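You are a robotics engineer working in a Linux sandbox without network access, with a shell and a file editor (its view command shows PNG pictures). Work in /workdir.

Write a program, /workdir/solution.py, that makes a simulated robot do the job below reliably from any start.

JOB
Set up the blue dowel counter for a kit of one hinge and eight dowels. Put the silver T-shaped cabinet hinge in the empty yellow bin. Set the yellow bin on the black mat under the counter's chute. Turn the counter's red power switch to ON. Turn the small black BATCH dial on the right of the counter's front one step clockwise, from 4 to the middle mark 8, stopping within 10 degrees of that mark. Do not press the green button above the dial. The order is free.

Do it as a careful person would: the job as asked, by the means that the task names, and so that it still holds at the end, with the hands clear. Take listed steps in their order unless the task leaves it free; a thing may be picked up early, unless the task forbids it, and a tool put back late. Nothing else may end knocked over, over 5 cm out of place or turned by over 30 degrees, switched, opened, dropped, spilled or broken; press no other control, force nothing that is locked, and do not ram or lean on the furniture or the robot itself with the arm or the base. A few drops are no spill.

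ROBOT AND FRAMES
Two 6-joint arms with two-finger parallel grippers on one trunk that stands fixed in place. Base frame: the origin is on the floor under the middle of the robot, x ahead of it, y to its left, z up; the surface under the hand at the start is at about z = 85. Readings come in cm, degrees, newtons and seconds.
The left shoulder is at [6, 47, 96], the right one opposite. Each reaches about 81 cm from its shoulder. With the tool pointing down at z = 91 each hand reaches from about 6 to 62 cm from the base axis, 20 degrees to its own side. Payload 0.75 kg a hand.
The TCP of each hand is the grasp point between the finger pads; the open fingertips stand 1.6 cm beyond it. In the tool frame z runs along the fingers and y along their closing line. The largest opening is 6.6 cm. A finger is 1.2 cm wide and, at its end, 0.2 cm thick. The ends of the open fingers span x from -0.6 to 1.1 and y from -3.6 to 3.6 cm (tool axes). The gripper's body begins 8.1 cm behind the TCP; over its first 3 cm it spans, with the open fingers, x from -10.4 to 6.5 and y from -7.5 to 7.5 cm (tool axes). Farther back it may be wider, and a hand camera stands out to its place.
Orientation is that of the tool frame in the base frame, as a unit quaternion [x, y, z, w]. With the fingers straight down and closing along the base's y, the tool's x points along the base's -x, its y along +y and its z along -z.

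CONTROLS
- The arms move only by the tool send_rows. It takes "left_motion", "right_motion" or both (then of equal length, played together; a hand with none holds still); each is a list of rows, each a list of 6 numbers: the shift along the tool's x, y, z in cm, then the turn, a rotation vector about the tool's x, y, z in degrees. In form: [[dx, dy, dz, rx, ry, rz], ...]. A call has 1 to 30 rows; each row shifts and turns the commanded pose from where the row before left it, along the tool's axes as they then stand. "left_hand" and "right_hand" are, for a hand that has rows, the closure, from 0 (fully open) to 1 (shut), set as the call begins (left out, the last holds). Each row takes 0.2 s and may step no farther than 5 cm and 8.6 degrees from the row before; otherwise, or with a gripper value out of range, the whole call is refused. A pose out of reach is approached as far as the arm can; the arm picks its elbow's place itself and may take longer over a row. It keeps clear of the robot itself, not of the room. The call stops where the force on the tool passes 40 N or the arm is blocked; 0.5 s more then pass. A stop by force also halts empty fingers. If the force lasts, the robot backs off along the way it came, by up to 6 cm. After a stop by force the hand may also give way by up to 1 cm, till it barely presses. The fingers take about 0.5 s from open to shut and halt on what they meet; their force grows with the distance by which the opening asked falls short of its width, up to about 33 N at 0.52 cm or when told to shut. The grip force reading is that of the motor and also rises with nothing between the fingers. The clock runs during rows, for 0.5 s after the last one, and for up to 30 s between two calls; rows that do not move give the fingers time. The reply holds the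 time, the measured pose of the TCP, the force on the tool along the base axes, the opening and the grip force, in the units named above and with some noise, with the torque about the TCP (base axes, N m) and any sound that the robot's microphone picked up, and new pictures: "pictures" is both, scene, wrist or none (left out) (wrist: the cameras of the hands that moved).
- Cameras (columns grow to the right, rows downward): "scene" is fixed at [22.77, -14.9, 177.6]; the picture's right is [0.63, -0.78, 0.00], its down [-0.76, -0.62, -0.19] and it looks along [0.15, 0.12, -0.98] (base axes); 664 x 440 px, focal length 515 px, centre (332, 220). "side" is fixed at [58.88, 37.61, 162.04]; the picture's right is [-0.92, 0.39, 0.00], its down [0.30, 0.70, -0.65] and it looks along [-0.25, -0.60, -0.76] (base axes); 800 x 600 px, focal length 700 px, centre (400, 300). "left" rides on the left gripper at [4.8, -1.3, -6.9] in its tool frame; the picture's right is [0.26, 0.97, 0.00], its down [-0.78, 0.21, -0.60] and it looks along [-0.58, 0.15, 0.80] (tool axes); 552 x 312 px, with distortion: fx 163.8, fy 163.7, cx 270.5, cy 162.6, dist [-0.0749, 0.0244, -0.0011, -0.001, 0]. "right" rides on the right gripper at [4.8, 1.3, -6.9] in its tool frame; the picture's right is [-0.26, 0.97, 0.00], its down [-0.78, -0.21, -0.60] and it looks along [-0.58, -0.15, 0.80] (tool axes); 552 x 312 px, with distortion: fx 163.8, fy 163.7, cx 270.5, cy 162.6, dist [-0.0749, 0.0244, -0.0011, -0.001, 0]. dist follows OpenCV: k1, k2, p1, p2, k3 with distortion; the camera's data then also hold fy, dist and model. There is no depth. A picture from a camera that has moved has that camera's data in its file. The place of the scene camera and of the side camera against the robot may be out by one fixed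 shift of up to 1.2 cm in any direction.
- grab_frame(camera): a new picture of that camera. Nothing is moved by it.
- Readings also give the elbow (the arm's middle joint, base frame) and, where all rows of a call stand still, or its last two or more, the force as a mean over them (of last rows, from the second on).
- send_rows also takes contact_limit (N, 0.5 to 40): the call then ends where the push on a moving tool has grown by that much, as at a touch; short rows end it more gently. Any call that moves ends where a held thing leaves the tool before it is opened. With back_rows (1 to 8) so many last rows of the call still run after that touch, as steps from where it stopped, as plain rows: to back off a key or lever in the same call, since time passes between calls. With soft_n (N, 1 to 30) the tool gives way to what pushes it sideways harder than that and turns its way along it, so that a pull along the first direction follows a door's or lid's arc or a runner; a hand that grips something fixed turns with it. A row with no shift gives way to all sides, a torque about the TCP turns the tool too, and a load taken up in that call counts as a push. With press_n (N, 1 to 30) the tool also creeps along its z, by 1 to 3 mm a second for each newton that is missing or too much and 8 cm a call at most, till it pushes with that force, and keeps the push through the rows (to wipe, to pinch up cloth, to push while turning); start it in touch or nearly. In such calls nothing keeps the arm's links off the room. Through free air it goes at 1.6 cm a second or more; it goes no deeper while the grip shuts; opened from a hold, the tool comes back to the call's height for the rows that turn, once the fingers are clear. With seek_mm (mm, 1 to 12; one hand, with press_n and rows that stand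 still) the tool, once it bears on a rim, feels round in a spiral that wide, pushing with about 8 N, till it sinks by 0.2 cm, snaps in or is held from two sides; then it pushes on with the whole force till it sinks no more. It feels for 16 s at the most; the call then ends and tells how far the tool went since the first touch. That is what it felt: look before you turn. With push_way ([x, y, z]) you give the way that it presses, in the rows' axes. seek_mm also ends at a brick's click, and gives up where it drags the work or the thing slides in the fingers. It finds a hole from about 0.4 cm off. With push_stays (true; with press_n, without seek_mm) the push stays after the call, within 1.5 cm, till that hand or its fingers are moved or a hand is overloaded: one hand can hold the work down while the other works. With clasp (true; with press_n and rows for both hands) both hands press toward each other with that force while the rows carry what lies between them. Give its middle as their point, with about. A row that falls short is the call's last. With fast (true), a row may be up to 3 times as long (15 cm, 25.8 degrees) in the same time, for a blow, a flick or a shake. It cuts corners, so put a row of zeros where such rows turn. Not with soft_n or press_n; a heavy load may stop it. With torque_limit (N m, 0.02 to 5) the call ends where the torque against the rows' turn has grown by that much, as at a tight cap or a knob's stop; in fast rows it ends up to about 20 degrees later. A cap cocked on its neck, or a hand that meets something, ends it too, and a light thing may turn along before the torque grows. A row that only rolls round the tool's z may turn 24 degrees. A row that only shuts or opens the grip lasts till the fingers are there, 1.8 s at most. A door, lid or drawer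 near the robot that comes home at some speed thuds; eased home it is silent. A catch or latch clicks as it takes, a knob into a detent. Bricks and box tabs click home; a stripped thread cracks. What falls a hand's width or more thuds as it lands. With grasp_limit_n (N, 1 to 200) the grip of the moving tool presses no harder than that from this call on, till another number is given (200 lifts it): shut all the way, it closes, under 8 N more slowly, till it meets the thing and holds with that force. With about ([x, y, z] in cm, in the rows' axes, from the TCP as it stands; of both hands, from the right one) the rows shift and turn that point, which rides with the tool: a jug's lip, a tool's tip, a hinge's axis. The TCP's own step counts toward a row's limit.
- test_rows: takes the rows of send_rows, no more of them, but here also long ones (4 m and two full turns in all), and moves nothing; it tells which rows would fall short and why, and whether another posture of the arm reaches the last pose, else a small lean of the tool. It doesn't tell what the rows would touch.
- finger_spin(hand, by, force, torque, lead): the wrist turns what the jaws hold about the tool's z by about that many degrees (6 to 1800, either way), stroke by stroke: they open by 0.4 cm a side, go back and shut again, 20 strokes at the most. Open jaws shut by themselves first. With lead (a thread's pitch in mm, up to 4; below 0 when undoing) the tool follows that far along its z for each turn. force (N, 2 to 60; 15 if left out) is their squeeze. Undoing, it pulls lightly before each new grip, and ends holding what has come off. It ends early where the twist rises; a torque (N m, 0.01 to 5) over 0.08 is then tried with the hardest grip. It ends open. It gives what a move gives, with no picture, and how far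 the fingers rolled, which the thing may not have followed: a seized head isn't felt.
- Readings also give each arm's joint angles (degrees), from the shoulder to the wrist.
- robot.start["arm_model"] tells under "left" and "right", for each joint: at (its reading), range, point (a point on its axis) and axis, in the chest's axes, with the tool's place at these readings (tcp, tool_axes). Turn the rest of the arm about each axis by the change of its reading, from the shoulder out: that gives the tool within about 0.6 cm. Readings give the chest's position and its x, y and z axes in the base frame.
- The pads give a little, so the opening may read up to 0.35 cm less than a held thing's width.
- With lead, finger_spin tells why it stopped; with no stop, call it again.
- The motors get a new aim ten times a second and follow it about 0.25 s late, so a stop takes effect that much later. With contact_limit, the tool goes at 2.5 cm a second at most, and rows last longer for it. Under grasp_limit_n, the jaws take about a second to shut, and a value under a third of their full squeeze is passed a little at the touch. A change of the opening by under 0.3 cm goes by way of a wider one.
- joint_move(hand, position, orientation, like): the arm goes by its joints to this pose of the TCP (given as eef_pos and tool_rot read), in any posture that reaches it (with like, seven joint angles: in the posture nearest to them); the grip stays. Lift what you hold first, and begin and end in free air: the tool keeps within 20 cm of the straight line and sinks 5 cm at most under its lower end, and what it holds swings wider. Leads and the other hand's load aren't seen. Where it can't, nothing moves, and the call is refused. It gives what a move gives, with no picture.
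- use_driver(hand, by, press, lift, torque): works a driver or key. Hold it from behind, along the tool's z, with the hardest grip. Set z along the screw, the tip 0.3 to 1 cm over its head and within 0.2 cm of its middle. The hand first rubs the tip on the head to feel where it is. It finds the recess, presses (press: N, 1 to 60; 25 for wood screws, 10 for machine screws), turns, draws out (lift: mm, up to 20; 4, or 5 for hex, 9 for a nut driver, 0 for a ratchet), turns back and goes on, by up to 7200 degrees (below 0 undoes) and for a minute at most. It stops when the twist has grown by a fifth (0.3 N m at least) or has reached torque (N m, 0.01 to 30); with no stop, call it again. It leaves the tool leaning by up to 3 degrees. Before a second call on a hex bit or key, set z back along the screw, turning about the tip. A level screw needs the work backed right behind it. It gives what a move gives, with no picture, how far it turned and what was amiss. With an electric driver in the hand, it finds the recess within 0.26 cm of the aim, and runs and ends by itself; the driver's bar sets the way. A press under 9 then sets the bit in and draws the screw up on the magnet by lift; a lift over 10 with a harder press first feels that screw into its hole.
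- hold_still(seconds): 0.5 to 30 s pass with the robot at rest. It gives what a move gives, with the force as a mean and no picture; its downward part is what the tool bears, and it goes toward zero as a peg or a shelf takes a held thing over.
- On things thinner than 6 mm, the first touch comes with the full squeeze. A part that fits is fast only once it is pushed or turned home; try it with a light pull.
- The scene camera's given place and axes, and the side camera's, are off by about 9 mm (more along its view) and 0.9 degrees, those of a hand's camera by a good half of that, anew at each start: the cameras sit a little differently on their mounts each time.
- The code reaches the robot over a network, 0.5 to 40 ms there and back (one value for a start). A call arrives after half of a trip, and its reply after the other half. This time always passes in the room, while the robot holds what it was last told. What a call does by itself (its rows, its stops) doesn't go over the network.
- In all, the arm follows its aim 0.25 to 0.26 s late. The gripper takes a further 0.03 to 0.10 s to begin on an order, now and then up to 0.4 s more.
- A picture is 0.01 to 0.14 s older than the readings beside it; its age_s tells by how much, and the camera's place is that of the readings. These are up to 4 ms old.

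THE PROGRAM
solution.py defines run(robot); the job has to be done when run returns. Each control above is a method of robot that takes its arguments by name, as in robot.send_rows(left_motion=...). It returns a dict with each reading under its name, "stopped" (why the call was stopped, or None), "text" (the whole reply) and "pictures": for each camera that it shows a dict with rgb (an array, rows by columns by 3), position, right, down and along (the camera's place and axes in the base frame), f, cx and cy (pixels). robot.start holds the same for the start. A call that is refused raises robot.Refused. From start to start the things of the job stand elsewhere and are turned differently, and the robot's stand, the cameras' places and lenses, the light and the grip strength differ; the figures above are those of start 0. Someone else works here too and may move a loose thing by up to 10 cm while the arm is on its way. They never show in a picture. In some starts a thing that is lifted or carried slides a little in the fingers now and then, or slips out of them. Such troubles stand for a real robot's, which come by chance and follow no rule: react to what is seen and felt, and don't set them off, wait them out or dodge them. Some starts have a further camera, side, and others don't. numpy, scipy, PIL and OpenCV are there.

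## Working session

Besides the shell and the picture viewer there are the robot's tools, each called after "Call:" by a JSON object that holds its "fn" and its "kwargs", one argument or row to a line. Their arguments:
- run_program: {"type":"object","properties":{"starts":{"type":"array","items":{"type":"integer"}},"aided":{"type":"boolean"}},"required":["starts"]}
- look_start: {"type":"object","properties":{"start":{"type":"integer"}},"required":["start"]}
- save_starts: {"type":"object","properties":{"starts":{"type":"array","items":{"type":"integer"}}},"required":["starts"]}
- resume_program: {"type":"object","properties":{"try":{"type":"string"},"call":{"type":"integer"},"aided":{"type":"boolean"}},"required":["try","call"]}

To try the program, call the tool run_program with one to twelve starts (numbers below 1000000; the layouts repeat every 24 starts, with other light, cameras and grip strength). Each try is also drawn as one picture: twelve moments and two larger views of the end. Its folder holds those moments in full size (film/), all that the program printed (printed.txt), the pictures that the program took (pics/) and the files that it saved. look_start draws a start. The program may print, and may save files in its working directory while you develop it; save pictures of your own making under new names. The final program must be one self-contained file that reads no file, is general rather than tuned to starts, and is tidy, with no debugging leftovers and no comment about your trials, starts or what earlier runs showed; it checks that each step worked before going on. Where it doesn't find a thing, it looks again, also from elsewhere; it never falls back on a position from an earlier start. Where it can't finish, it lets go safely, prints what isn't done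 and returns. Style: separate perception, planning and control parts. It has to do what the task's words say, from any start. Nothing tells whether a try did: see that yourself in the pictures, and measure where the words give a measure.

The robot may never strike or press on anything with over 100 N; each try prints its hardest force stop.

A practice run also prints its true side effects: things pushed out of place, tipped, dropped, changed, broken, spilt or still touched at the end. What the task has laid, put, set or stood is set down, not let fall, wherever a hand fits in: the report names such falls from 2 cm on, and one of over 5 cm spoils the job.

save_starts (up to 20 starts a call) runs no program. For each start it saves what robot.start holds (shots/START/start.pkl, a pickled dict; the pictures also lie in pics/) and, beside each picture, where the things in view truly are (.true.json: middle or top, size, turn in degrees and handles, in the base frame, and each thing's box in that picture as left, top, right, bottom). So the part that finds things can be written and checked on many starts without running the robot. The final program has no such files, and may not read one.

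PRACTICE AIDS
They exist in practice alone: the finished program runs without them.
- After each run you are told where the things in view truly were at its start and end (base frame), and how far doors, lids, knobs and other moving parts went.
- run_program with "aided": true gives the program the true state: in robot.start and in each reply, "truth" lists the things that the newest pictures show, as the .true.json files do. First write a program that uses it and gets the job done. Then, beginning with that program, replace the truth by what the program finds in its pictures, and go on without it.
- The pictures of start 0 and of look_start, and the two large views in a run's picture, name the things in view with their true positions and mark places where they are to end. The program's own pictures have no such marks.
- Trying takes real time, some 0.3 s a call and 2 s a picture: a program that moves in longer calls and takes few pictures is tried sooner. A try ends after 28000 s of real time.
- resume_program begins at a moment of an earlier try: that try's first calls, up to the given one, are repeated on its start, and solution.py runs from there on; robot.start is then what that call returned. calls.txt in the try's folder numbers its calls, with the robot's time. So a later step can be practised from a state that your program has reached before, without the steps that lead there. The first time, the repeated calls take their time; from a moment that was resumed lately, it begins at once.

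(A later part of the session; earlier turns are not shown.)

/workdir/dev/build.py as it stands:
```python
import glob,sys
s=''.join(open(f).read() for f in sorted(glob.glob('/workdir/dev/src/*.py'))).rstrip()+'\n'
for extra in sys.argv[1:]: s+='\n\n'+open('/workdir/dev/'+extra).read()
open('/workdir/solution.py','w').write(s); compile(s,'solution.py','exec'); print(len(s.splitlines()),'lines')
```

Call:
{"fn": "run_program", "kwargs": {
  "starts": [93,97,99,102,115,119,96,98,100,101],
  "aided": true
}}

```text
start 93: the program ran to its end; ended at 251 s after 188 calls; force stops 0; side effects: none; picture: runs/017_start93/film.png
truly, at the start (base frame, cm): cup hinge middle [39.1, -8.2, 86.5], turned -41.0 degrees; counting bin middle [36.5, 26.1, 87.5], turned 21.0 degrees; dowel counter mat top [44.8, -5.0, 85.8], turned -90.0 degrees; dowel counter power switch middle [54.5, 6.5, 99.0], turned to 0.0 degrees (shut 0.0, open 90.0); dowel counter batch dial middle [54.5, -16.5, 99.0], turned to 0.0 degrees (shut 0.0, open 120.0); cup hinge cup middle [35.1, -4.7, 86.5], turned to -0.0 degrees (shut 0.0, open 100.0); dowel counter count button middle [54.8, -18.0, 107.5], slid to -0.0 (shut 0.0, open 0.5); angle bracket middle [37.2, 40.0, 86.8], turned -147.0 degrees; kit a bag middle [41.8, -37.0, 85.2]; angle bracket middle [44.2, 42.3, 86.8], turned -115.0 degrees; angle bracket middle [39.9, 44.1, 86.8], turned 25.0 degrees
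truly, at the end (base frame, cm): cup hinge middle [44.8, -6.7, 86.9], turned -100.0 degrees; counting bin middle [44.5, -5.0, 88.3], turned -90.0 degrees; dowel counter mat top [44.8, -5.0, 85.8], turned -90.0 degrees; dowel counter power switch middle [54.5, 6.5, 99.0], turned to 90.0 degrees (shut 0.0, open 90.0); dowel counter batch dial middle [54.5, -16.5, 99.0], turned to 60.1 degrees (shut 0.0, open 120.0); counting scale article dial middle [38.6, 61.0, 93.8], turned to 0.0 degrees (shut 0.0, open 120.0); angle bracket middle [39.9, 44.1, 86.8], turned 25.0 degrees; angle bracket middle [37.2, 40.0, 86.8], turned -147.0 degrees; sealer arm middle [57.8, -68.8, 102.6], turned to -0.0 degrees (shut 0.0, open 24.0); angle bracket middle [44.2, 42.3, 86.8], turned -115.0 degrees; scale pan middle [55.8, 70.0, 94.6], slid to -0.0 (shut -0.3, open 1.4); kit a bag middle [41.8, -37.0, 85.2]
truly, parts that move: dowel counter power switch turns from 0 (shut) to 90 (open) degrees: 0 at the start, 0 to 90 on the way, 90 at the end; dowel counter batch dial turns from 0 (shut) to 120 (open) degrees: 0 at the start, 0 to 60.1 on the way, 60.1 at the end; cup hinge cup turns from 0 (shut) to 100 (open) degrees: -0 at the start, -0 to 0.2 on the way, 0.1 at the end; dowel counter count button slides from 0 (shut) to 5 (open) mm: -0 at the start, -0 to -0 on the way, -0 at the end; counting scale article dial turns from 0 (shut) to 120 (open) degrees: 0 at the start, 0 to 0 on the way, 0 at the end; counting scale tare button slides from 0 (shut) to 5 (open) mm: -0 at the start, -0 to -0 on the way, -0 at the end; scale pan slides from -3 (shut) to 14 (open) mm: -0 at the start, -0 to -0 on the way, -0 at the end; sealer arm turns from 0 (shut) to 24 (open) degrees: -0 at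 the start, -0 to -0 on the way, -0 at the end
Done: turn the batch dial to 8
Done: put the hinge in the bin
Done: set the bin on the mat
Done: turn the power switch on

start 97: the program ran to its end; ended at 266 s after 207 calls; force stops 0; side effects: none; picture: runs/017_start97/film.png
truly, at the start (base frame, cm): cup hinge middle [44.3, -10.0, 86.5], turned -32.0 degrees; counting bin middle [43.9, 20.5, 87.5], turned -102.0 degrees; dowel counter mat top [44.8, -5.0, 85.8], turned -90.0 degrees; dowel counter power switch middle [54.5, 6.5, 99.0], turned to 0.0 degrees (shut 0.0, open 90.0); dowel counter batch dial middle [54.5, -16.5, 99.0], turned to 0.0 degrees (shut 0.0, open 120.0); cup hinge cup middle [39.8, -7.3, 86.5], turned to -0.0 degrees (shut 0.0, open 100.0); dowel counter count button middle [54.8, -18.0, 107.5], slid to -0.0 (shut 0.0, open 0.5); angle bracket middle [37.2, 40.0, 86.8], turned -147.0 degrees; kit a bag middle [41.8, -37.0, 85.2]; angle bracket middle [44.2, 42.3, 86.8], turned -115.0 degrees; angle bracket middle [39.9, 44.1, 86.8], turned 25.0 degrees
truly, at the end (base frame, cm): cup hinge middle [46.9, -5.4, 86.9], turned -1.0 degrees; counting bin middle [44.7, -5.3, 88.3], turned -90.0 degrees; dowel counter mat top [44.8, -5.0, 85.8], turned -90.0 degrees; dowel counter power switch middle [54.5, 6.5, 99.0], turned to 90.0 degrees (shut 0.0, open 90.0); dowel counter batch dial middle [54.5, -16.5, 99.0], turned to 59.7 degrees (shut 0.0, open 120.0); counting scale article dial middle [38.6, 61.0, 93.8], turned to 0.0 degrees (shut 0.0, open 120.0); angle bracket middle [39.9, 44.1, 86.8], turned 25.0 degrees; angle bracket middle [37.2, 40.0, 86.8], turned -147.0 degrees; counting scale tare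 button middle [38.8, 80.0, 93.5], slid to -0.0 (shut 0.0, open 0.5); sealer arm middle [57.8, -68.8, 102.6], turned to -0.0 degrees (shut 0.0, open 24.0); angle bracket middle [44.2, 42.3, 86.8], turned -115.0 degrees; scale pan middle [55.8, 70.0, 94.6], slid to -0.0 (shut -0.3, open 1.4); kit a bag middle [41.8, -37.0, 85.2]
truly, parts that move: dowel counter power switch turns from 0 (shut) to 90 (open) degrees: 0 at the start, 0 to 90 on the way, 90 at the end; dowel counter batch dial turns from 0 (shut) to 120 (open) degrees: 0 at the start, 0 to 59.7 on the way, 59.7 at the end; cup hinge cup turns from 0 (shut) to 100 (open) degrees: -0 at the start, -0 to 0.1 on the way, 0.1 at the end; dowel counter count button slides from 0 (shut) to 5 (open) mm: -0 at the start, -0 to -0 on the way, -0 at the end; counting scale article dial turns from 0 (shut) to 120 (open) degrees: 0 at the start, 0 to 0 on the way, 0 at the end; scale pan slides from -3 (shut) to 14 (open) mm: -0 at the start, -0 to -0 on the way, -0 at the end; counting scale tare button slides from 0 (shut) to 5 (open) mm: -0 at the start, -0 to -0 on the way, -0 at the end; sealer arm turns from 0 (shut) to 24 (open) degrees: -0 at the start, -0 to -0 on the way, -0 at the end
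Done: turn the batch dial to 8
Done: put the hinge in the bin
Done: set the bin on the mat
Done: turn the power switch on

start 99: the program ran to its end; ended at 295 s after 220 calls; force stops 0; side effects: none; picture: runs/017_start99/film.png
truly, at the start (base frame, cm): cup hinge middle [42.3, -4.6, 86.5], turned -115.0 degrees; counting bin middle [47.8, 19.7, 87.5], turned 1.0 degrees; dowel counter mat top [44.8, -5.0, 85.8], turned -90.0 degrees; dowel counter power switch middle [54.5, 6.5, 99.0], turned to 0.0 degrees (shut 0.0, open 90.0); dowel counter batch dial middle [54.5, -16.5, 99.0], turned to 0.0 degrees (shut 0.0, open 120.0); dowel counter count button middle [54.8, -18.0, 107.5], slid to -0.0 (shut 0.0, open 0.5); cup hinge cup middle [44.5, 0.2, 86.5], turned to -0.0 degrees (shut 0.0, open 100.0); angle bracket middle [37.2, 40.0, 86.8], turned -147.0 degrees; kit a bag middle [41.8, -37.0, 85.2]; angle bracket middle [44.2, 42.3, 86.8], turned -115.0 degrees; angle bracket middle [39.9, 44.1, 86.8], turned 25.0 degrees
truly, at the end (base frame, cm): cup hinge middle [45.1, -6.7, 86.9], turned -81.0 degrees; counting bin middle [44.6, -5.2, 88.3], turned 89.0 degrees; dowel counter mat top [44.8, -5.0, 85.8], turned -90.0 degrees; dowel counter power switch middle [54.5, 6.5, 99.0], turned to 90.0 degrees (shut 0.0, open 90.0); dowel counter batch dial middle [54.5, -16.5, 99.0], turned to 60.6 degrees (shut 0.0, open 120.0); counting scale article dial middle [38.6, 61.0, 93.8], turned to 0.0 degrees (shut 0.0, open 120.0); angle bracket middle [39.9, 44.1, 86.8], turned 25.0 degrees; counting scale tare button middle [38.8, 80.0, 93.5], slid to -0.0 (shut 0.0, open 0.5); angle bracket middle [37.2, 40.0, 86.8], turned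 -147.0 degrees; sealer arm middle [57.8, -68.8, 102.6], turned to -0.0 degrees (shut 0.0, open 24.0); angle bracket middle [44.2, 42.3, 86.8], turned -115.0 degrees; scale pan middle [55.8, 70.0, 94.6], slid to -0.0 (shut -0.3, open 1.4); kit a bag middle [41.8, -37.0, 85.2]
truly, parts that move: dowel counter power switch turns from 0 (shut) to 90 (open) degrees: 0 at the start, 0 to 90 on the way, 90 at the end; dowel counter batch dial turns from 0 (shut) to 120 (open) degrees: 0 at the start, 0 to 60.6 on the way, 60.6 at the end; dowel counter count button slides from 0 (shut) to 5 (open) mm: -0 at the start, -0 to -0 on the way, -0 at the end; cup hinge cup turns from 0 (shut) to 100 (open) degrees: -0 at the start, -0 to -0 on the way, 0 at the end; counting scale article dial turns from 0 (shut) to 120 (open) degrees: 0 at the start, 0 to 0 on the way, 0 at the end; scale pan slides from -3 (shut) to 14 (open) mm: -0 at the start, -0 to -0 on the way, -0 at the end; counting scale tare button slides from 0 (shut) to 5 (open) mm: -0 at the start, -0 to -0 on the way, -0 at the end; sealer arm turns from 0 (shut) to 24 (open) degrees: -0 at the start, -0 to -0 on the way, -0 at the end
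Done: turn the batch dial to 8
Done: put the hinge in the bin
Done: set the bin on the mat
Done: turn the power switch on

start 102: the program ran to its end; ended at 448 s after 294 calls; force stops 0; side effects: none; picture: runs/017_start102/film.png
truly, at the start (base frame, cm): cup hinge middle [50.7, -14.3, 86.5], turned 177.0 degrees; counting bin middle [47.9, 9.8, 87.5], turned -30.0 degrees; dowel counter mat top [54.8, -15.0, 85.8], turned -90.0 degrees; dowel counter power switch middle [64.5, -3.5, 99.0], turned to 0.0 degrees (shut 0.0, open 90.0); dowel counter batch dial middle [64.5, -26.5, 99.0], turned to 0.0 degrees (shut 0.0, open 120.0); dowel counter count button middle [64.8, -28.0, 107.5], slid to -0.0 (shut 0.0, open 0.5); cup hinge cup middle [56.0, -14.6, 86.5], turned to -0.0 degrees (shut 0.0, open 100.0); kit a bag middle [51.8, -47.0, 85.2]; angle bracket middle [47.2, 30.0, 86.8], turned -147.0 degrees; angle bracket middle [54.2, 32.3, 86.8], turned -115.0 degrees; angle bracket middle [49.9, 34.1, 86.8], turned 25.0 degrees
truly, at the end (base frame, cm): cup hinge middle [52.7, -15.9, 86.9], turned -159.0 degrees; counting bin middle [54.7, -15.3, 88.3], turned -90.0 degrees; dowel counter mat top [54.8, -15.0, 85.8], turned -90.0 degrees; dowel counter power switch middle [64.5, -3.5, 99.0], turned to 90.0 degrees (shut 0.0, open 90.0); dowel counter batch dial middle [64.5, -26.5, 99.0], turned to 59.6 degrees (shut 0.0, open 120.0); counting scale article dial middle [48.6, 51.0, 93.8], turned to 0.0 degrees (shut 0.0, open 120.0); kit a bag middle [51.8, -47.0, 85.2]; angle bracket middle [49.9, 34.1, 86.8], turned 25.0 degrees; angle bracket middle [47.2, 30.0, 86.8], turned -147.0 degrees; scale pan middle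 [65.8, 60.0, 94.6], slid to -0.0 (shut -0.3, open 1.4)
truly, parts that move: dowel counter power switch turns from 0 (shut) to 90 (open) degrees: 0 at the start, 0 to 90 on the way, 90 at the end; dowel counter batch dial turns from 0 (shut) to 120 (open) degrees: 0 at the start, 0 to 59.6 on the way, 59.6 at the end; dowel counter count button slides from 0 (shut) to 5 (open) mm: -0 at the start, -0 to -0 on the way, -0 at the end; cup hinge cup turns from 0 (shut) to 100 (open) degrees: -0 at the start, -0 to -0 on the way, 0 at the end; counting scale article dial turns from 0 (shut) to 120 (open) degrees: 0 at the start, 0 to 0 on the way, 0 at the end; scale pan slides from -3 (shut) to 14 (open) mm: -0 at the start, -0 to -0 on the way, -0 at the end; sealer arm turns from 0 (shut) to 24 (open) degrees: -0 at the start, -0 to -0 on the way, -0 at the end; counting scale tare button slides from 0 (shut) to 5 (open) mm: -0 at the start, -0 to -0 on the way, -0 at the end
Done: turn the batch dial to 8
Done: put the hinge in the bin
Done: set the bin on the mat
Done: turn the power switch on

start 115: the program ran to its end; ended at 248 s after 166 calls; force stops 0; side effects: none; picture: runs/017_start115/film.png
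truly, at the start (base frame, cm): cup hinge middle [44.4, -31.1, 86.5], turned 34.0 degrees; counting bin middle [44.1, -4.2, 87.5], turned 110.0 degrees; dowel counter mat top [44.8, -25.0, 85.8], turned -90.0 degrees; dowel counter power switch middle [54.5, -13.5, 99.0], turned to 0.0 degrees (shut 0.0, open 90.0); dowel counter batch dial middle [54.5, -36.5, 99.0], turned to 0.0 degrees (shut 0.0, open 120.0); counting scale article dial middle [38.6, 41.0, 93.8], turned to 0.0 degrees (shut 0.0, open 120.0); counting scale tare button middle [38.8, 60.0, 93.5], slid to -0.0 (shut 0.0, open 0.5); scale pan middle [55.8, 50.0, 94.6], slid to -0.0 (shut -0.3, open 1.4); dowel counter count button middle [54.8, -38.0, 107.5], slid to -0.0 (shut 0.0, open 0.5); cup hinge cup middle [40.0, -34.0, 86.5], turned to -0.0 degrees (shut 0.0, open 100.0); angle bracket middle [39.9, 24.1, 86.8], turned 25.0 degrees; angle bracket middle [44.2, 22.3, 86.8], turned -115.0 degrees; kit a bag middle [41.8, -57.0, 85.2]; angle bracket middle [37.2, 20.0, 86.8], turned -147.0 degrees
truly, at the end (base frame, cm): cup hinge middle [45.8, -23.5, 86.9], turned 60.0 degrees; counting bin middle [44.7, -25.3, 88.3], turned 90.0 degrees; dowel counter mat top [44.8, -25.0, 85.8], turned -90.0 degrees; dowel counter power switch middle [54.5, -13.5, 99.0], turned to 89.4 degrees (shut 0.0, open 90.0); dowel counter batch dial middle [54.5, -36.5, 99.0], turned to 59.5 degrees (shut 0.0, open 120.0); counting scale tare button middle [38.8, 60.0, 93.5], slid to -0.0 (shut 0.0, open 0.5); counting scale article dial middle [38.6, 41.0, 93.8], turned to 0.0 degrees (shut 0.0, open 120.0); dowel counter count button middle [54.8, -38.0, 107.5], slid to -0.0 (shut 0.0, open 0.5); kit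 a bag middle [41.8, -57.0, 85.2]; scale pan middle [55.8, 50.0, 94.6], slid to -0.0 (shut -0.3, open 1.4); cup hinge cup middle [43.1, -28.1, 86.9], turned to 0.0 degrees (shut 0.0, open 100.0)
truly, parts that move: dowel counter power switch turns from 0 (shut) to 90 (open) degrees: 0 at the start, 0 to 89.4 on the way, 89.4 at the end; dowel counter batch dial turns from 0 (shut) to 120 (open) degrees: 0 at the start, 0 to 59.5 on the way, 59.5 at the end; counting scale article dial turns from 0 (shut) to 120 (open) degrees: 0 at the start, 0 to 0 on the way, 0 at the end; counting scale tare button slides from 0 (shut) to 5 (open) mm: -0 at the start, -0 to -0 on the way, -0 at the end; scale pan slides from -3 (shut) to 14 (open) mm: -0 at the start, -0 to -0 on the way, -0 at the end; dowel counter count button slides from 0 (shut) to 5 (open) mm: -0 at the start, -0 to -0 on the way, -0 at the end; cup hinge cup turns from 0 (shut) to 100 (open) degrees: -0 at the start, -0 to -0 on the way, 0 at the end; sealer arm turns from 0 (shut) to 24 (open) degrees: -0 at the start, -0 to -0 on the way, -0 at the end
Done: turn the batch dial to 8
Done: put the hinge in the bin
Done: set the bin on the mat
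Done: turn the power switch on

start 119: the program ran to its end; ended at 337 s after 248 calls; force stops 0; side effects: none; picture: runs/017_start119/film.png
truly, at the start (base frame, cm): cup hinge middle [47.9, -4.6, 86.5], turned 99.0 degrees; counting bin middle [50.7, 21.1, 87.5], turned 25.0 degrees; dowel counter mat top [49.8, 0.0, 85.8], turned -90.0 degrees; dowel counter power switch middle [59.5, 11.5, 99.0], turned to 0.0 degrees (shut 0.0, open 90.0); dowel counter batch dial middle [59.5, -11.5, 99.0], turned to 0.0 degrees (shut 0.0, open 120.0); cup hinge cup middle [48.8, -9.8, 86.5], turned to -0.0 degrees (shut 0.0, open 100.0); dowel counter count button middle [59.8, -13.0, 107.5], slid to -0.0 (shut 0.0, open 0.5); angle bracket middle [42.2, 45.0, 86.8], turned -147.0 degrees; kit a bag middle [46.8, -32.0, 85.2]; angle bracket middle [49.2, 47.3, 86.8], turned -115.0 degrees; angle bracket middle [44.9, 49.1, 86.8], turned 25.0 degrees
truly, at the end (base frame, cm): cup hinge middle [48.8, 1.2, 86.9], turned 121.0 degrees; counting bin middle [49.7, 0.1, 88.3], turned 91.0 degrees; dowel counter mat top [49.8, 0.0, 85.8], turned -90.0 degrees; dowel counter power switch middle [59.5, 11.5, 99.0], turned to 90.0 degrees (shut 0.0, open 90.0); dowel counter batch dial middle [59.5, -11.5, 99.0], turned to 60.0 degrees (shut 0.0, open 120.0); counting scale article dial middle [43.6, 66.0, 93.8], turned to 0.0 degrees (shut 0.0, open 120.0); angle bracket middle [42.2, 45.0, 86.8], turned -147.0 degrees; angle bracket middle [44.9, 49.1, 86.8], turned 25.0 degrees; angle bracket middle [49.2, 47.3, 86.8], turned -115.0 degrees; sealer arm middle [62.8, -63.8, 102.6], turned to -0.0 degrees (shut 0.0, open 24.0); kit a bag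 middle [46.8, -32.0, 85.2]; scale pan middle [60.8, 75.0, 94.6], slid to -0.0 (shut -0.3, open 1.4)
truly, parts that move: dowel counter power switch turns from 0 (shut) to 90 (open) degrees: 0 at the start, 0 to 90 on the way, 90 at the end; dowel counter batch dial turns from 0 (shut) to 120 (open) degrees: 0 at the start, 0 to 60 on the way, 60 at the end; cup hinge cup turns from 0 (shut) to 100 (open) degrees: -0 at the start, -0 to 0.2 on the way, 0.1 at the end; dowel counter count button slides from 0 (shut) to 5 (open) mm: -0 at the start, -0 to -0 on the way, -0 at the end; counting scale article dial turns from 0 (shut) to 120 (open) degrees: 0 at the start, 0 to 0 on the way, 0 at the end; counting scale tare button slides from 0 (shut) to 5 (open) mm: -0 at the start, -0 to -0 on the way, -0 at the end; scale pan slides from -3 (shut) to 14 (open) mm: -0 at the start, -0 to -0 on the way, -0 at the end; sealer arm turns from 0 (shut) to 24 (open) degrees: -0 at the start, -0 to -0 on the way, -0 at the end
Done: turn the batch dial to 8
Done: put the hinge in the bin
Done: set the bin on the mat
Done: turn the power switch on

start 96: the program ran to its end; ended at 239 s after 183 calls; force stops 0; side effects: none; picture: runs/017_start96/film.png
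truly, at the start (base frame, cm): cup hinge middle [42.6, -9.1, 86.5], turned -48.0 degrees; counting bin middle [44.9, 9.3, 87.5], turned 80.0 degrees; dowel counter mat top [44.8, -15.0, 85.8], turned -90.0 degrees; dowel counter power switch middle [54.5, -3.5, 99.0], turned to 0.0 degrees (shut 0.0, open 90.0); dowel counter batch dial middle [54.5, -26.5, 99.0], turned to 0.0 degrees (shut 0.0, open 120.0); dowel counter count button middle [54.8, -28.0, 107.5], slid to -0.0 (shut 0.0, open 0.5); cup hinge cup middle [39.0, -5.2, 86.5], turned to -0.0 degrees (shut 0.0, open 100.0); angle bracket middle [37.2, 30.0, 86.8], turned -147.0 degrees; angle bracket middle [44.2, 32.3, 86.8], turned -115.0 degrees; kit a bag middle [41.8, -47.0, 85.2]; angle bracket middle [39.9, 34.1, 86.8], turned 25.0 degrees
truly, at the end (base frame, cm): cup hinge middle [47.0, -15.0, 87.0], turned -1.0 degrees; counting bin middle [44.9, -15.2, 88.3], turned 89.0 degrees; dowel counter mat top [44.8, -15.0, 85.8], turned -90.0 degrees; dowel counter power switch middle [54.5, -3.5, 99.0], turned to 90.0 degrees (shut 0.0, open 90.0); dowel counter batch dial middle [54.5, -26.5, 99.0], turned to 60.1 degrees (shut 0.0, open 120.0); counting scale article dial middle [38.6, 51.0, 93.8], turned to 0.0 degrees (shut 0.0, open 120.0); kit a bag middle [41.8, -47.0, 85.2]; scale pan middle [55.8, 60.0, 94.6], slid to -0.0 (shut -0.3, open 1.4); angle bracket middle [39.9, 34.1, 86.8], turned 25.0 degrees; dowel counter count button middle [54.8, -28.0, 107.5], slid to -0.0 (shut 0.0, open 0.5); angle bracket middle [37.2, 30.0, 86.8], turned -147.0 degrees; sealer arm middle [57.8, -78.8, 102.6], turned to -0.0 degrees (shut 0.0, open 24.0); angle bracket middle [44.2, 32.3, 86.8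], turned -115.0 degrees
truly, parts that move: dowel counter power switch turns from 0 (shut) to 90 (open) degrees: 0 at the start, 0 to 90 on the way, 90 at the end; dowel counter batch dial turns from 0 (shut) to 120 (open) degrees: 0 at the start, 0 to 60.1 on the way, 60.1 at the end; dowel counter count button slides from 0 (shut) to 5 (open) mm: -0 at the start, -0 to -0 on the way, -0 at the end; cup hinge cup turns from 0 (shut) to 100 (open) degrees: -0 at the start, -0 to 0.3 on the way, 0.2 at the end; counting scale article dial turns from 0 (shut) to 120 (open) degrees: 0 at the start, 0 to 0 on the way, 0 at the end; counting scale tare button slides from 0 (shut) to 5 (open) mm: -0 at the start, -0 to -0 on the way, -0 at the end; scale pan slides from -3 (shut) to 14 (open) mm: -0 at the start, -0 to -0 on the way, -0 at the end; sealer arm turns from 0 (shut) to 24 (open) degrees: -0 at the start, -0 to -0 on the way, -0 at the end
Done: turn the batch dial to 8
Done: put the hinge in the bin
Done: set the bin on the mat
Done: turn the power switch on

start 98: the program ran to its end; ended at 284 s after 225 calls; force stops 0; side effects: none; picture: runs/017_start98/film.png
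truly, at the start (base frame, cm): cup hinge middle [42.8, -14.2, 86.5], turned 120.0 degrees; counting bin middle [43.2, 3.0, 87.5], turned 37.0 degrees; dowel counter mat top [44.8, -20.0, 85.8], turned -90.0 degrees; dowel counter power switch middle [54.5, -8.5, 99.0], turned to 0.0 degrees (shut 0.0, open 90.0); dowel counter batch dial middle [54.5, -31.5, 99.0], turned to 0.0 degrees (shut 0.0, open 120.0); dowel counter count button middle [54.8, -33.0, 107.5], slid to -0.0 (shut 0.0, open 0.5); angle bracket middle [37.2, 25.0, 86.8], turned -147.0 degrees; cup hinge cup middle [45.5, -18.8, 86.5], turned to -0.0 degrees (shut 0.0, open 100.0); angle bracket middle [44.2, 27.3, 86.8], turned -115.0 degrees; angle bracket middle [39.9, 29.1, 86.8], turned 25.0 degrees; counting scale article dial middle [38.6, 46.0, 93.8], turned to 0.0 degrees (shut 0.0, open 120.0); kit a bag middle [41.8, -52.0, 85.2]
truly, at the end (base frame, cm): cup hinge middle [44.0, -22.3, 86.9], turned -100.0 degrees; counting bin middle [44.7, -20.2, 88.3], turned 90.0 degrees; dowel counter mat top [44.8, -20.0, 85.8], turned -90.0 degrees; dowel counter power switch middle [54.5, -8.5, 99.0], turned to 90.0 degrees (shut 0.0, open 90.0); dowel counter batch dial middle [54.5, -31.5, 99.0], turned to 59.9 degrees (shut 0.0, open 120.0); counting scale article dial middle [38.6, 46.0, 93.8], turned to 0.0 degrees (shut 0.0, open 120.0); counting scale tare button middle [38.8, 65.0, 93.5], slid to -0.0 (shut 0.0, open 0.5); kit a bag middle [41.8, -52.0, 85.2]; scale pan middle [55.8, 55.0, 94.6], slid to -0.0 (shut -0.3, open 1.4); dowel counter count button middle [54.8, -33.0, 107.5], slid to -0.0 (shut 0.0, open 0.5); angle bracket middle [39.9, 29.1, 86.8], turned 25.0 degrees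; sealer arm middle [57.8, -83.8, 102.6], turned to -0.0 degrees (shut 0.0, open 24.0); angle bracket middle [37.2, 25.0, 86.8], turned -147.0 degrees; angle bracket middle [44.2, 27.3, 86.8], turned -115.0 degrees
truly, parts that move: dowel counter power switch turns from 0 (shut) to 90 (open) degrees: 0 at the start, 0 to 90 on the way, 90 at the end; dowel counter batch dial turns from 0 (shut) to 120 (open) degrees: 0 at the start, 0 to 59.9 on the way, 59.9 at the end; dowel counter count button slides from 0 (shut) to 5 (open) mm: -0 at the start, -0 to -0 on the way, -0 at the end; cup hinge cup turns from 0 (shut) to 100 (open) degrees: -0 at the start, -0 to -0 on the way, 0 at the end; counting scale article dial turns from 0 (shut) to 120 (open) degrees: 0 at the start, 0 to 0 on the way, 0 at the end; counting scale tare button slides from 0 (shut) to 5 (open) mm: -0 at the start, -0 to -0 on the way, -0 at the end; scale pan slides from -3 (shut) to 14 (open) mm: -0 at the start, -0 to -0 on the way, -0 at the end; sealer arm turns from 0 (shut) to 24 (open) degrees: -0 at the start, -0 to -0 on the way, -0 at the end
Done: turn the batch dial to 8
Done: put the hinge in the bin
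Done: set the bin on the mat
Done: turn the power switch on

start 100: the program ran to its end; ended at 229 s after 180 calls; force stops 0; side effects: none; picture: runs/017_start100/film.png
truly, at the start (base frame, cm): cup hinge middle [42.2, -5.0, 86.5], turned -175.0 degrees; counting bin middle [44.1, 24.0, 87.5], turned -84.0 degrees; dowel counter mat top [49.8, 0.0, 85.8], turned -90.0 degrees; dowel counter power switch middle [59.5, 11.5, 99.0], turned to 0.0 degrees (shut 0.0, open 90.0); dowel counter batch dial middle [59.5, -11.5, 99.0], turned to 0.0 degrees (shut 0.0, open 120.0); cup hinge cup middle [47.5, -4.5, 86.5], turned to -0.0 degrees (shut 0.0, open 100.0); dowel counter count button middle [59.8, -13.0, 107.5], slid to -0.0 (shut 0.0, open 0.5); angle bracket middle [42.2, 45.0, 86.8], turned -147.0 degrees; kit a bag middle [46.8, -32.0, 85.2]; angle bracket middle [49.2, 47.3, 86.8], turned -115.0 degrees; angle bracket middle [44.9, 49.1, 86.8], turned 25.0 degrees
truly, at the end (base frame, cm): cup hinge middle [47.7, 0.2, 86.9], turned -180.0 degrees; counting bin middle [49.7, -0.3, 88.3], turned -90.0 degrees; dowel counter mat top [49.8, 0.0, 85.8], turned -90.0 degrees; dowel counter power switch middle [59.5, 11.5, 99.0], turned to 90.0 degrees (shut 0.0, open 90.0); dowel counter batch dial middle [59.5, -11.5, 99.0], turned to 60.1 degrees (shut 0.0, open 120.0); angle bracket middle [42.2, 45.0, 86.8], turned -147.0 degrees; angle bracket middle [49.2, 47.3, 86.8], turned -115.0 degrees; sealer arm middle [62.8, -63.8, 102.6], turned to -0.0 degrees (shut 0.0, open 24.0); kit a bag middle [46.8, -32.0, 85.2]
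truly, parts that move: dowel counter power switch turns from 0 (shut) to 90 (open) degrees: 0 at the start, 0 to 90 on the way, 90 at the end; dowel counter batch dial turns from 0 (shut) to 120 (open) degrees: 0 at the start, 0 to 60.1 on the way, 60.1 at the end; cup hinge cup turns from 0 (shut) to 100 (open) degrees: -0 at the start, -0 to -0 on the way, 0 at the end; dowel counter count button slides from 0 (shut) to 5 (open) mm: -0 at the start, -0 to -0 on the way, -0 at the end; counting scale article dial turns from 0 (shut) to 120 (open) degrees: 0 at the start, 0 to 0 on the way, 0 at the end; counting scale tare button slides from 0 (shut) to 5 (open) mm: -0 at the start, -0 to -0 on the way, -0 at the end; scale pan slides from -3 (shut) to 14 (open) mm: -0 at the start, -0 to -0 on the way, -0 at the end; sealer arm turns from 0 (shut) to 24 (open) degrees: -0 at the start, -0 to -0 on the way, -0 at the end
Done: turn the batch dial to 8
Done: put the hinge in the bin
Done: set the bin on the mat
Done: turn the power switch on

start 101: the program ran to its end; ended at 236 s after 179 calls; force stops 0; side effects: none; picture: runs/017_start101/film.png
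truly, at the start (base frame, cm): cup hinge middle [38.3, -0.2, 86.5], turned -120.0 degrees; counting bin middle [54.4, 25.1, 87.5], turned -149.0 degrees; dowel counter mat top [44.8, -5.0, 85.8], turned -90.0 degrees; dowel counter power switch middle [54.5, 6.5, 99.0], turned to 0.0 degrees (shut 0.0, open 90.0); dowel counter batch dial middle [54.5, -16.5, 99.0], turned to 0.0 degrees (shut 0.0, open 120.0); dowel counter count button middle [54.8, -18.0, 107.5], slid to -0.0 (shut 0.0, open 0.5); cup hinge cup middle [41.0, 4.4, 86.5], turned to -0.0 degrees (shut 0.0, open 100.0); angle bracket middle [37.2, 40.0, 86.8], turned -147.0 degrees; kit a bag middle [41.8, -37.0, 85.2]; angle bracket middle [44.2, 42.3, 86.8], turned -115.0 degrees
truly, at the end (base frame, cm): cup hinge middle [46.6, -5.7, 86.9], turned -20.0 degrees; counting bin middle [44.2, -4.9, 88.3], turned -90.0 degrees; dowel counter mat top [44.8, -5.0, 85.8], turned -90.0 degrees; dowel counter power switch middle [54.5, 6.5, 99.0], turned to 90.0 degrees (shut 0.0, open 90.0); dowel counter batch dial middle [54.5, -16.5, 99.0], turned to 60.6 degrees (shut 0.0, open 120.0); counting scale article dial middle [38.6, 61.0, 93.8], turned to 0.0 degrees (shut 0.0, open 120.0); angle bracket middle [39.9, 44.1, 86.8], turned 25.0 degrees; angle bracket middle [37.2, 40.0, 86.8], turned -147.0 degrees; counting scale tare button middle [38.8, 80.0, 93.5], slid to -0.0 (shut 0.0, open 0.5); sealer arm middle [57.8, -68.8, 102.6], turned to -0.0 degrees (shut 0.0, open 24.0); angle bracket middle [44.2, 42.3, 86.8], turned -115.0 degrees; scale pan middle [55.8, 70.0, 94.6], slid to -0.0 (shut -0.3, open 1.4); kit a bag middle [41.8, -37.0, 85.2]
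truly, parts that move: dowel counter power switch turns from 0 (shut) to 90 (open) degrees: 0 at the start, 0 to 90 on the way, 90 at the end; dowel counter batch dial turns from 0 (shut) to 120 (open) degrees: 0 at the start, 0 to 60.6 on the way, 60.6 at the end; dowel counter count button slides from 0 (shut) to 5 (open) mm: -0 at the start, -0 to -0 on the way, -0 at the end; cup hinge cup turns from 0 (shut) to 100 (open) degrees: -0 at the start, -0 to -0 on the way, 0 at the end; counting scale article dial turns from 0 (shut) to 120 (open) degrees: 0 at the start, 0 to 0 on the way, 0 at the end; counting scale tare button slides from 0 (shut) to 5 (open) mm: -0 at the start, -0 to -0 on the way, -0 at the end; scale pan slides from -3 (shut) to 14 (open) mm: -0 at the start, -0 to -0 on the way, -0 at the end; sealer arm turns from 0 (shut) to 24 (open) degrees: -0 at the start, -0 to -0 on the way, -0 at the end
Done: turn the batch dial to 8
Done: put the hinge in the bin
Done: set the bin on the mat
Done: turn the power switch on
```

```bash
cd /workdir/dev; python summ.py 017 | cut -c1-260; grep -h "!!" ../runs/017*/dev.txt | grep -v "click" | cut -c1-200 | head
```

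```text
== 017_start100 cpu 50.522517358 cams ['scene', 'right', 'left', 'side']
   plans hl4.1 hl3.6 bl1.5 | knobs -58.5 1.0 -46.5 44.0 | gaps 1.06 1.69 0.23 1.08 | touch 0.12 0.73 0.00 0.41
   bin 0.2 0.2 0.4 0.3 > 0.3 0.4 0.3 0.4 0.4 > 0.4 0.3 0.3 | hinge 0.4 0.4 0.2 0.3(.58) > 0.3(.48) 0.4 0.5 0.5 > 0.3 0.3(.59) 0.3
== 017_start101 cpu 55.750865683 cams ['scene', 'right', 'left', 'side']
   plans hl4.5 hl4.5 bl8.1 | knobs -59.0 2.0 -45.5 45.5 | gaps 1.04 1.76 0.23 1.08 | touch -0.27 0.31 0.04 0.32
   bin 0.1 0.1 0.1 0.1 > 0.1 0.4 0.1 0.1 0.1 > 0.1 0.2 0.2 | hinge 0.3 0.3 0.1 0.3 > 0.4 0.2 0.2 0.4 > 0.4 0.2 0.2
== 017_start102 cpu 244.071221661 cams ['scene', 'right', 'left', 'side']
   plans hr14.0  plan the hinge: NONE 0.9s  plan the hinge: NONE 1.0s bl17.6  plan the hinge: NONE 4.1s  plan the hinge: NONE 0.6s  plan the hinge: NONE 0.7s  plan the hinge: NONE 9.9s  plan the hinge: NONE 2.7s  plan the hinge: NONE 0.9s  plan the hinge: NONE
   bin 0.4 0.4 0.3 0.3 > 0.3 0.3 0.3 0.3 > 0.3 0.3 0.3 0.4 0.3 > 0.2 0.4 0.4 0.3 0.5 > 0.5 0.3 0.2 0.3 > 0.3 0.4 0.4 | hinge 0.3 0.3 0.3 0.5(.59) > 0.5(.59) 0.3 0.3 0.3 > 0.1 0.3 0.3 0.4 > 0.3(.59) 0.4 0.2 0.6 > 0.4 0.4 0.4 0.2 > 0.4 0.3 0.3
== 017_start115 cpu 82.895510898 cams ['scene', 'right', 'left', 'side']
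   plans hr11.3 br2.9 | knobs -58.5 1.0 -43.5 44.5 | gaps 1.04 1.62 0.25 1.08 | touch -0.23 0.48 0.13 0.34
   bin 0.1 0.1 0.1 0.1 > 0.1 0.1 0.1 0.2 0.2 > 0.2 0.3 0.4 | hinge 0.2 0.2 0.4 0.1 > 0.1(.55) 0.4 0.4 0.4 > 0.4 0.1 0.1
== 017_start119 cpu 105.537352055 cams ['scene', 'right', 'left', 'side']
   plans hl4.6  plan the hinge: NONE 0.5s  plan the hinge: NONE 1.0s hr14.6 hl4.1 hl4.1 bl1.4 bl8.5 bl1.5 | knobs -60.0 1.0 -49.0 44.5 | gaps 1.05 1.6 1.6 0.24 0.24 1.12 | touch 0.07 0.86 -0.49 -0.23 0.00 0.24 0.07 0.44
   bin 0.1 0.1 0.1 0.1 > 0.1 0.1 0.0 0.1 0.0 > 0.0 0.1 0.1 0.1 0.2 > 0.1 0.2 0.1 0.2 > 0.1 0.2 0.2 | hinge 0.2 0.2 0.2 0.6 > 0.4(.50) 0.3 0.3 0.4 > 0.4 0.4 0.6 0.6 > 0.4 0.4 0.2 0.3 > 0.2 0.2 0.2
== 017_start93 cpu 63.075115218 cams ['scene', 'right', 'left', 'side']
   plans hl8.2 hl7.9 bl6.9 | knobs -59.0 1.0 -43.5 45.5 | gaps 1.06 1.63 0.26 1.09 | touch -0.08 0.09 -0.10 -0.19
   bin 0.7 0.7 0.7 0.7 > 0.7 0.8 0.6 0.6 0.2 > 0.2 0.3 0.3 | hinge 0.4 0.4 0.2 0.2 > 0.2 0.6 0.6 0.4 > 0.2 0.4 0.4
== 017_start96 cpu 49.551596601 cams ['scene', 'right', 'left', 'side']
   plans hl8.6 hl7.6 br8.9 | knobs -58.0 1.5 -44.0 43.0 | gaps 1.05 1.6 0.22 1.09 | touch -0.12 0.11 0.01 0.25
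   bin 0.5 0.5 0.5 0.5 > 0.5 0.4 0.5 0.5 0.3 > 0.4 0.2 0.2 | hinge 0.3 0.3 0.1 0.1 > None 0.4 0.4 0.4 > 0.4 0.3 0.3
== 017_start97 cpu 58.483459371 cams ['scene', 'right', 'left', 'side']
   look #42 l sup 0.65 n 49 surprise 2.05 7.5 ok False left [2.02 7.51] st [ 0.7 -0.1  0.   0.1 -1.2 -0.2  0.5  0.1 -1.8 -5.3]
   plans hl2.4  plan the hinge: NONE 2.4s hr16.3 hl2.2 hl1.9 bl2.6 | knobs -60.0 0.0 -46.0 43.5 | gaps 1.05 1.61 1.61 0.24 1.08 | touch -0.21 0.38 -0.30 -0.11 0.15 0.17
   bin 0.1 0.1 0.3 0.1 > 0.1 0.4 0.1 0.2 0.2 > 0.3 0.5 0.1 0.4 0.5 > 0.4 0.4 0.3 | hinge 0.2 0.2 0.1 0.2 > 0.2 0.2 0.2 0.1 > 0.1(.59) 0.2 0.2 0.2 > 0.2 0.1 0.1
== 017_start98 cpu 69.268022812 cams ['scene', 'right', 'left', 'side']
   plans hr7.0 br1.5 bl4.0 br1.5 bl3.9 br1.5 | knobs -56.5 1.5 -41.5 45.5 | gaps 1.08 1.67 0.24 0.24 1.08 | touch -0.19 0.60 -0.15 0.18 0.01 -0.00
   bin 0.3 0.3 0.2 0.3 > 0.3 0.3 0.3 0.1 0.3 > 0.3 0.3 0.1 0.3 > 0.2 0.3 0.3 | hinge 0.4 0.4 0.4 0.4 > 0.4 0.8 0.2 0.4 > 0.4 0.1 0.1 0.1 > 0.1 0.2 0.2
== 017_start99 cpu 80.811665194 cams ['scene', 'right', 'left', 'side']
   plans hl2.2 hr14.9 hl2.3 hl2.5 bl8.5 | knobs -59.5 2.0 -45.0 44.0 | gaps 1.06 1.6 1.6 0.22 1.09 | touch -0.18 0.36 -0.14 0.01 -0.12 0.43
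   bin 0.1 0.1 0.1 0.0 > 0.1 0.1 0.1 0.1 0.1 > 0.1 0.3 0.1 0.2 0.1 > 0.1 0.1 0.1 | hinge 0.1 0.1 0.1 0.1 > 0.1 0.4 0.4 0.3 > 0.3 0.4 0.3 0.4 > 0.4 0.1 0.1
```

```bash
cd /workdir/dev; python build.py; wc -l /workdir/solution.py; awk 'length>120' /workdir/solution.py | wc -l; grep -n -i -E "truth|devlog|debug|open\(|imwrite|pickle|trial|start [0-9]" /workdir/solution.py
```

```text
1729 lines
1729 /workdir/solution.py
0
```

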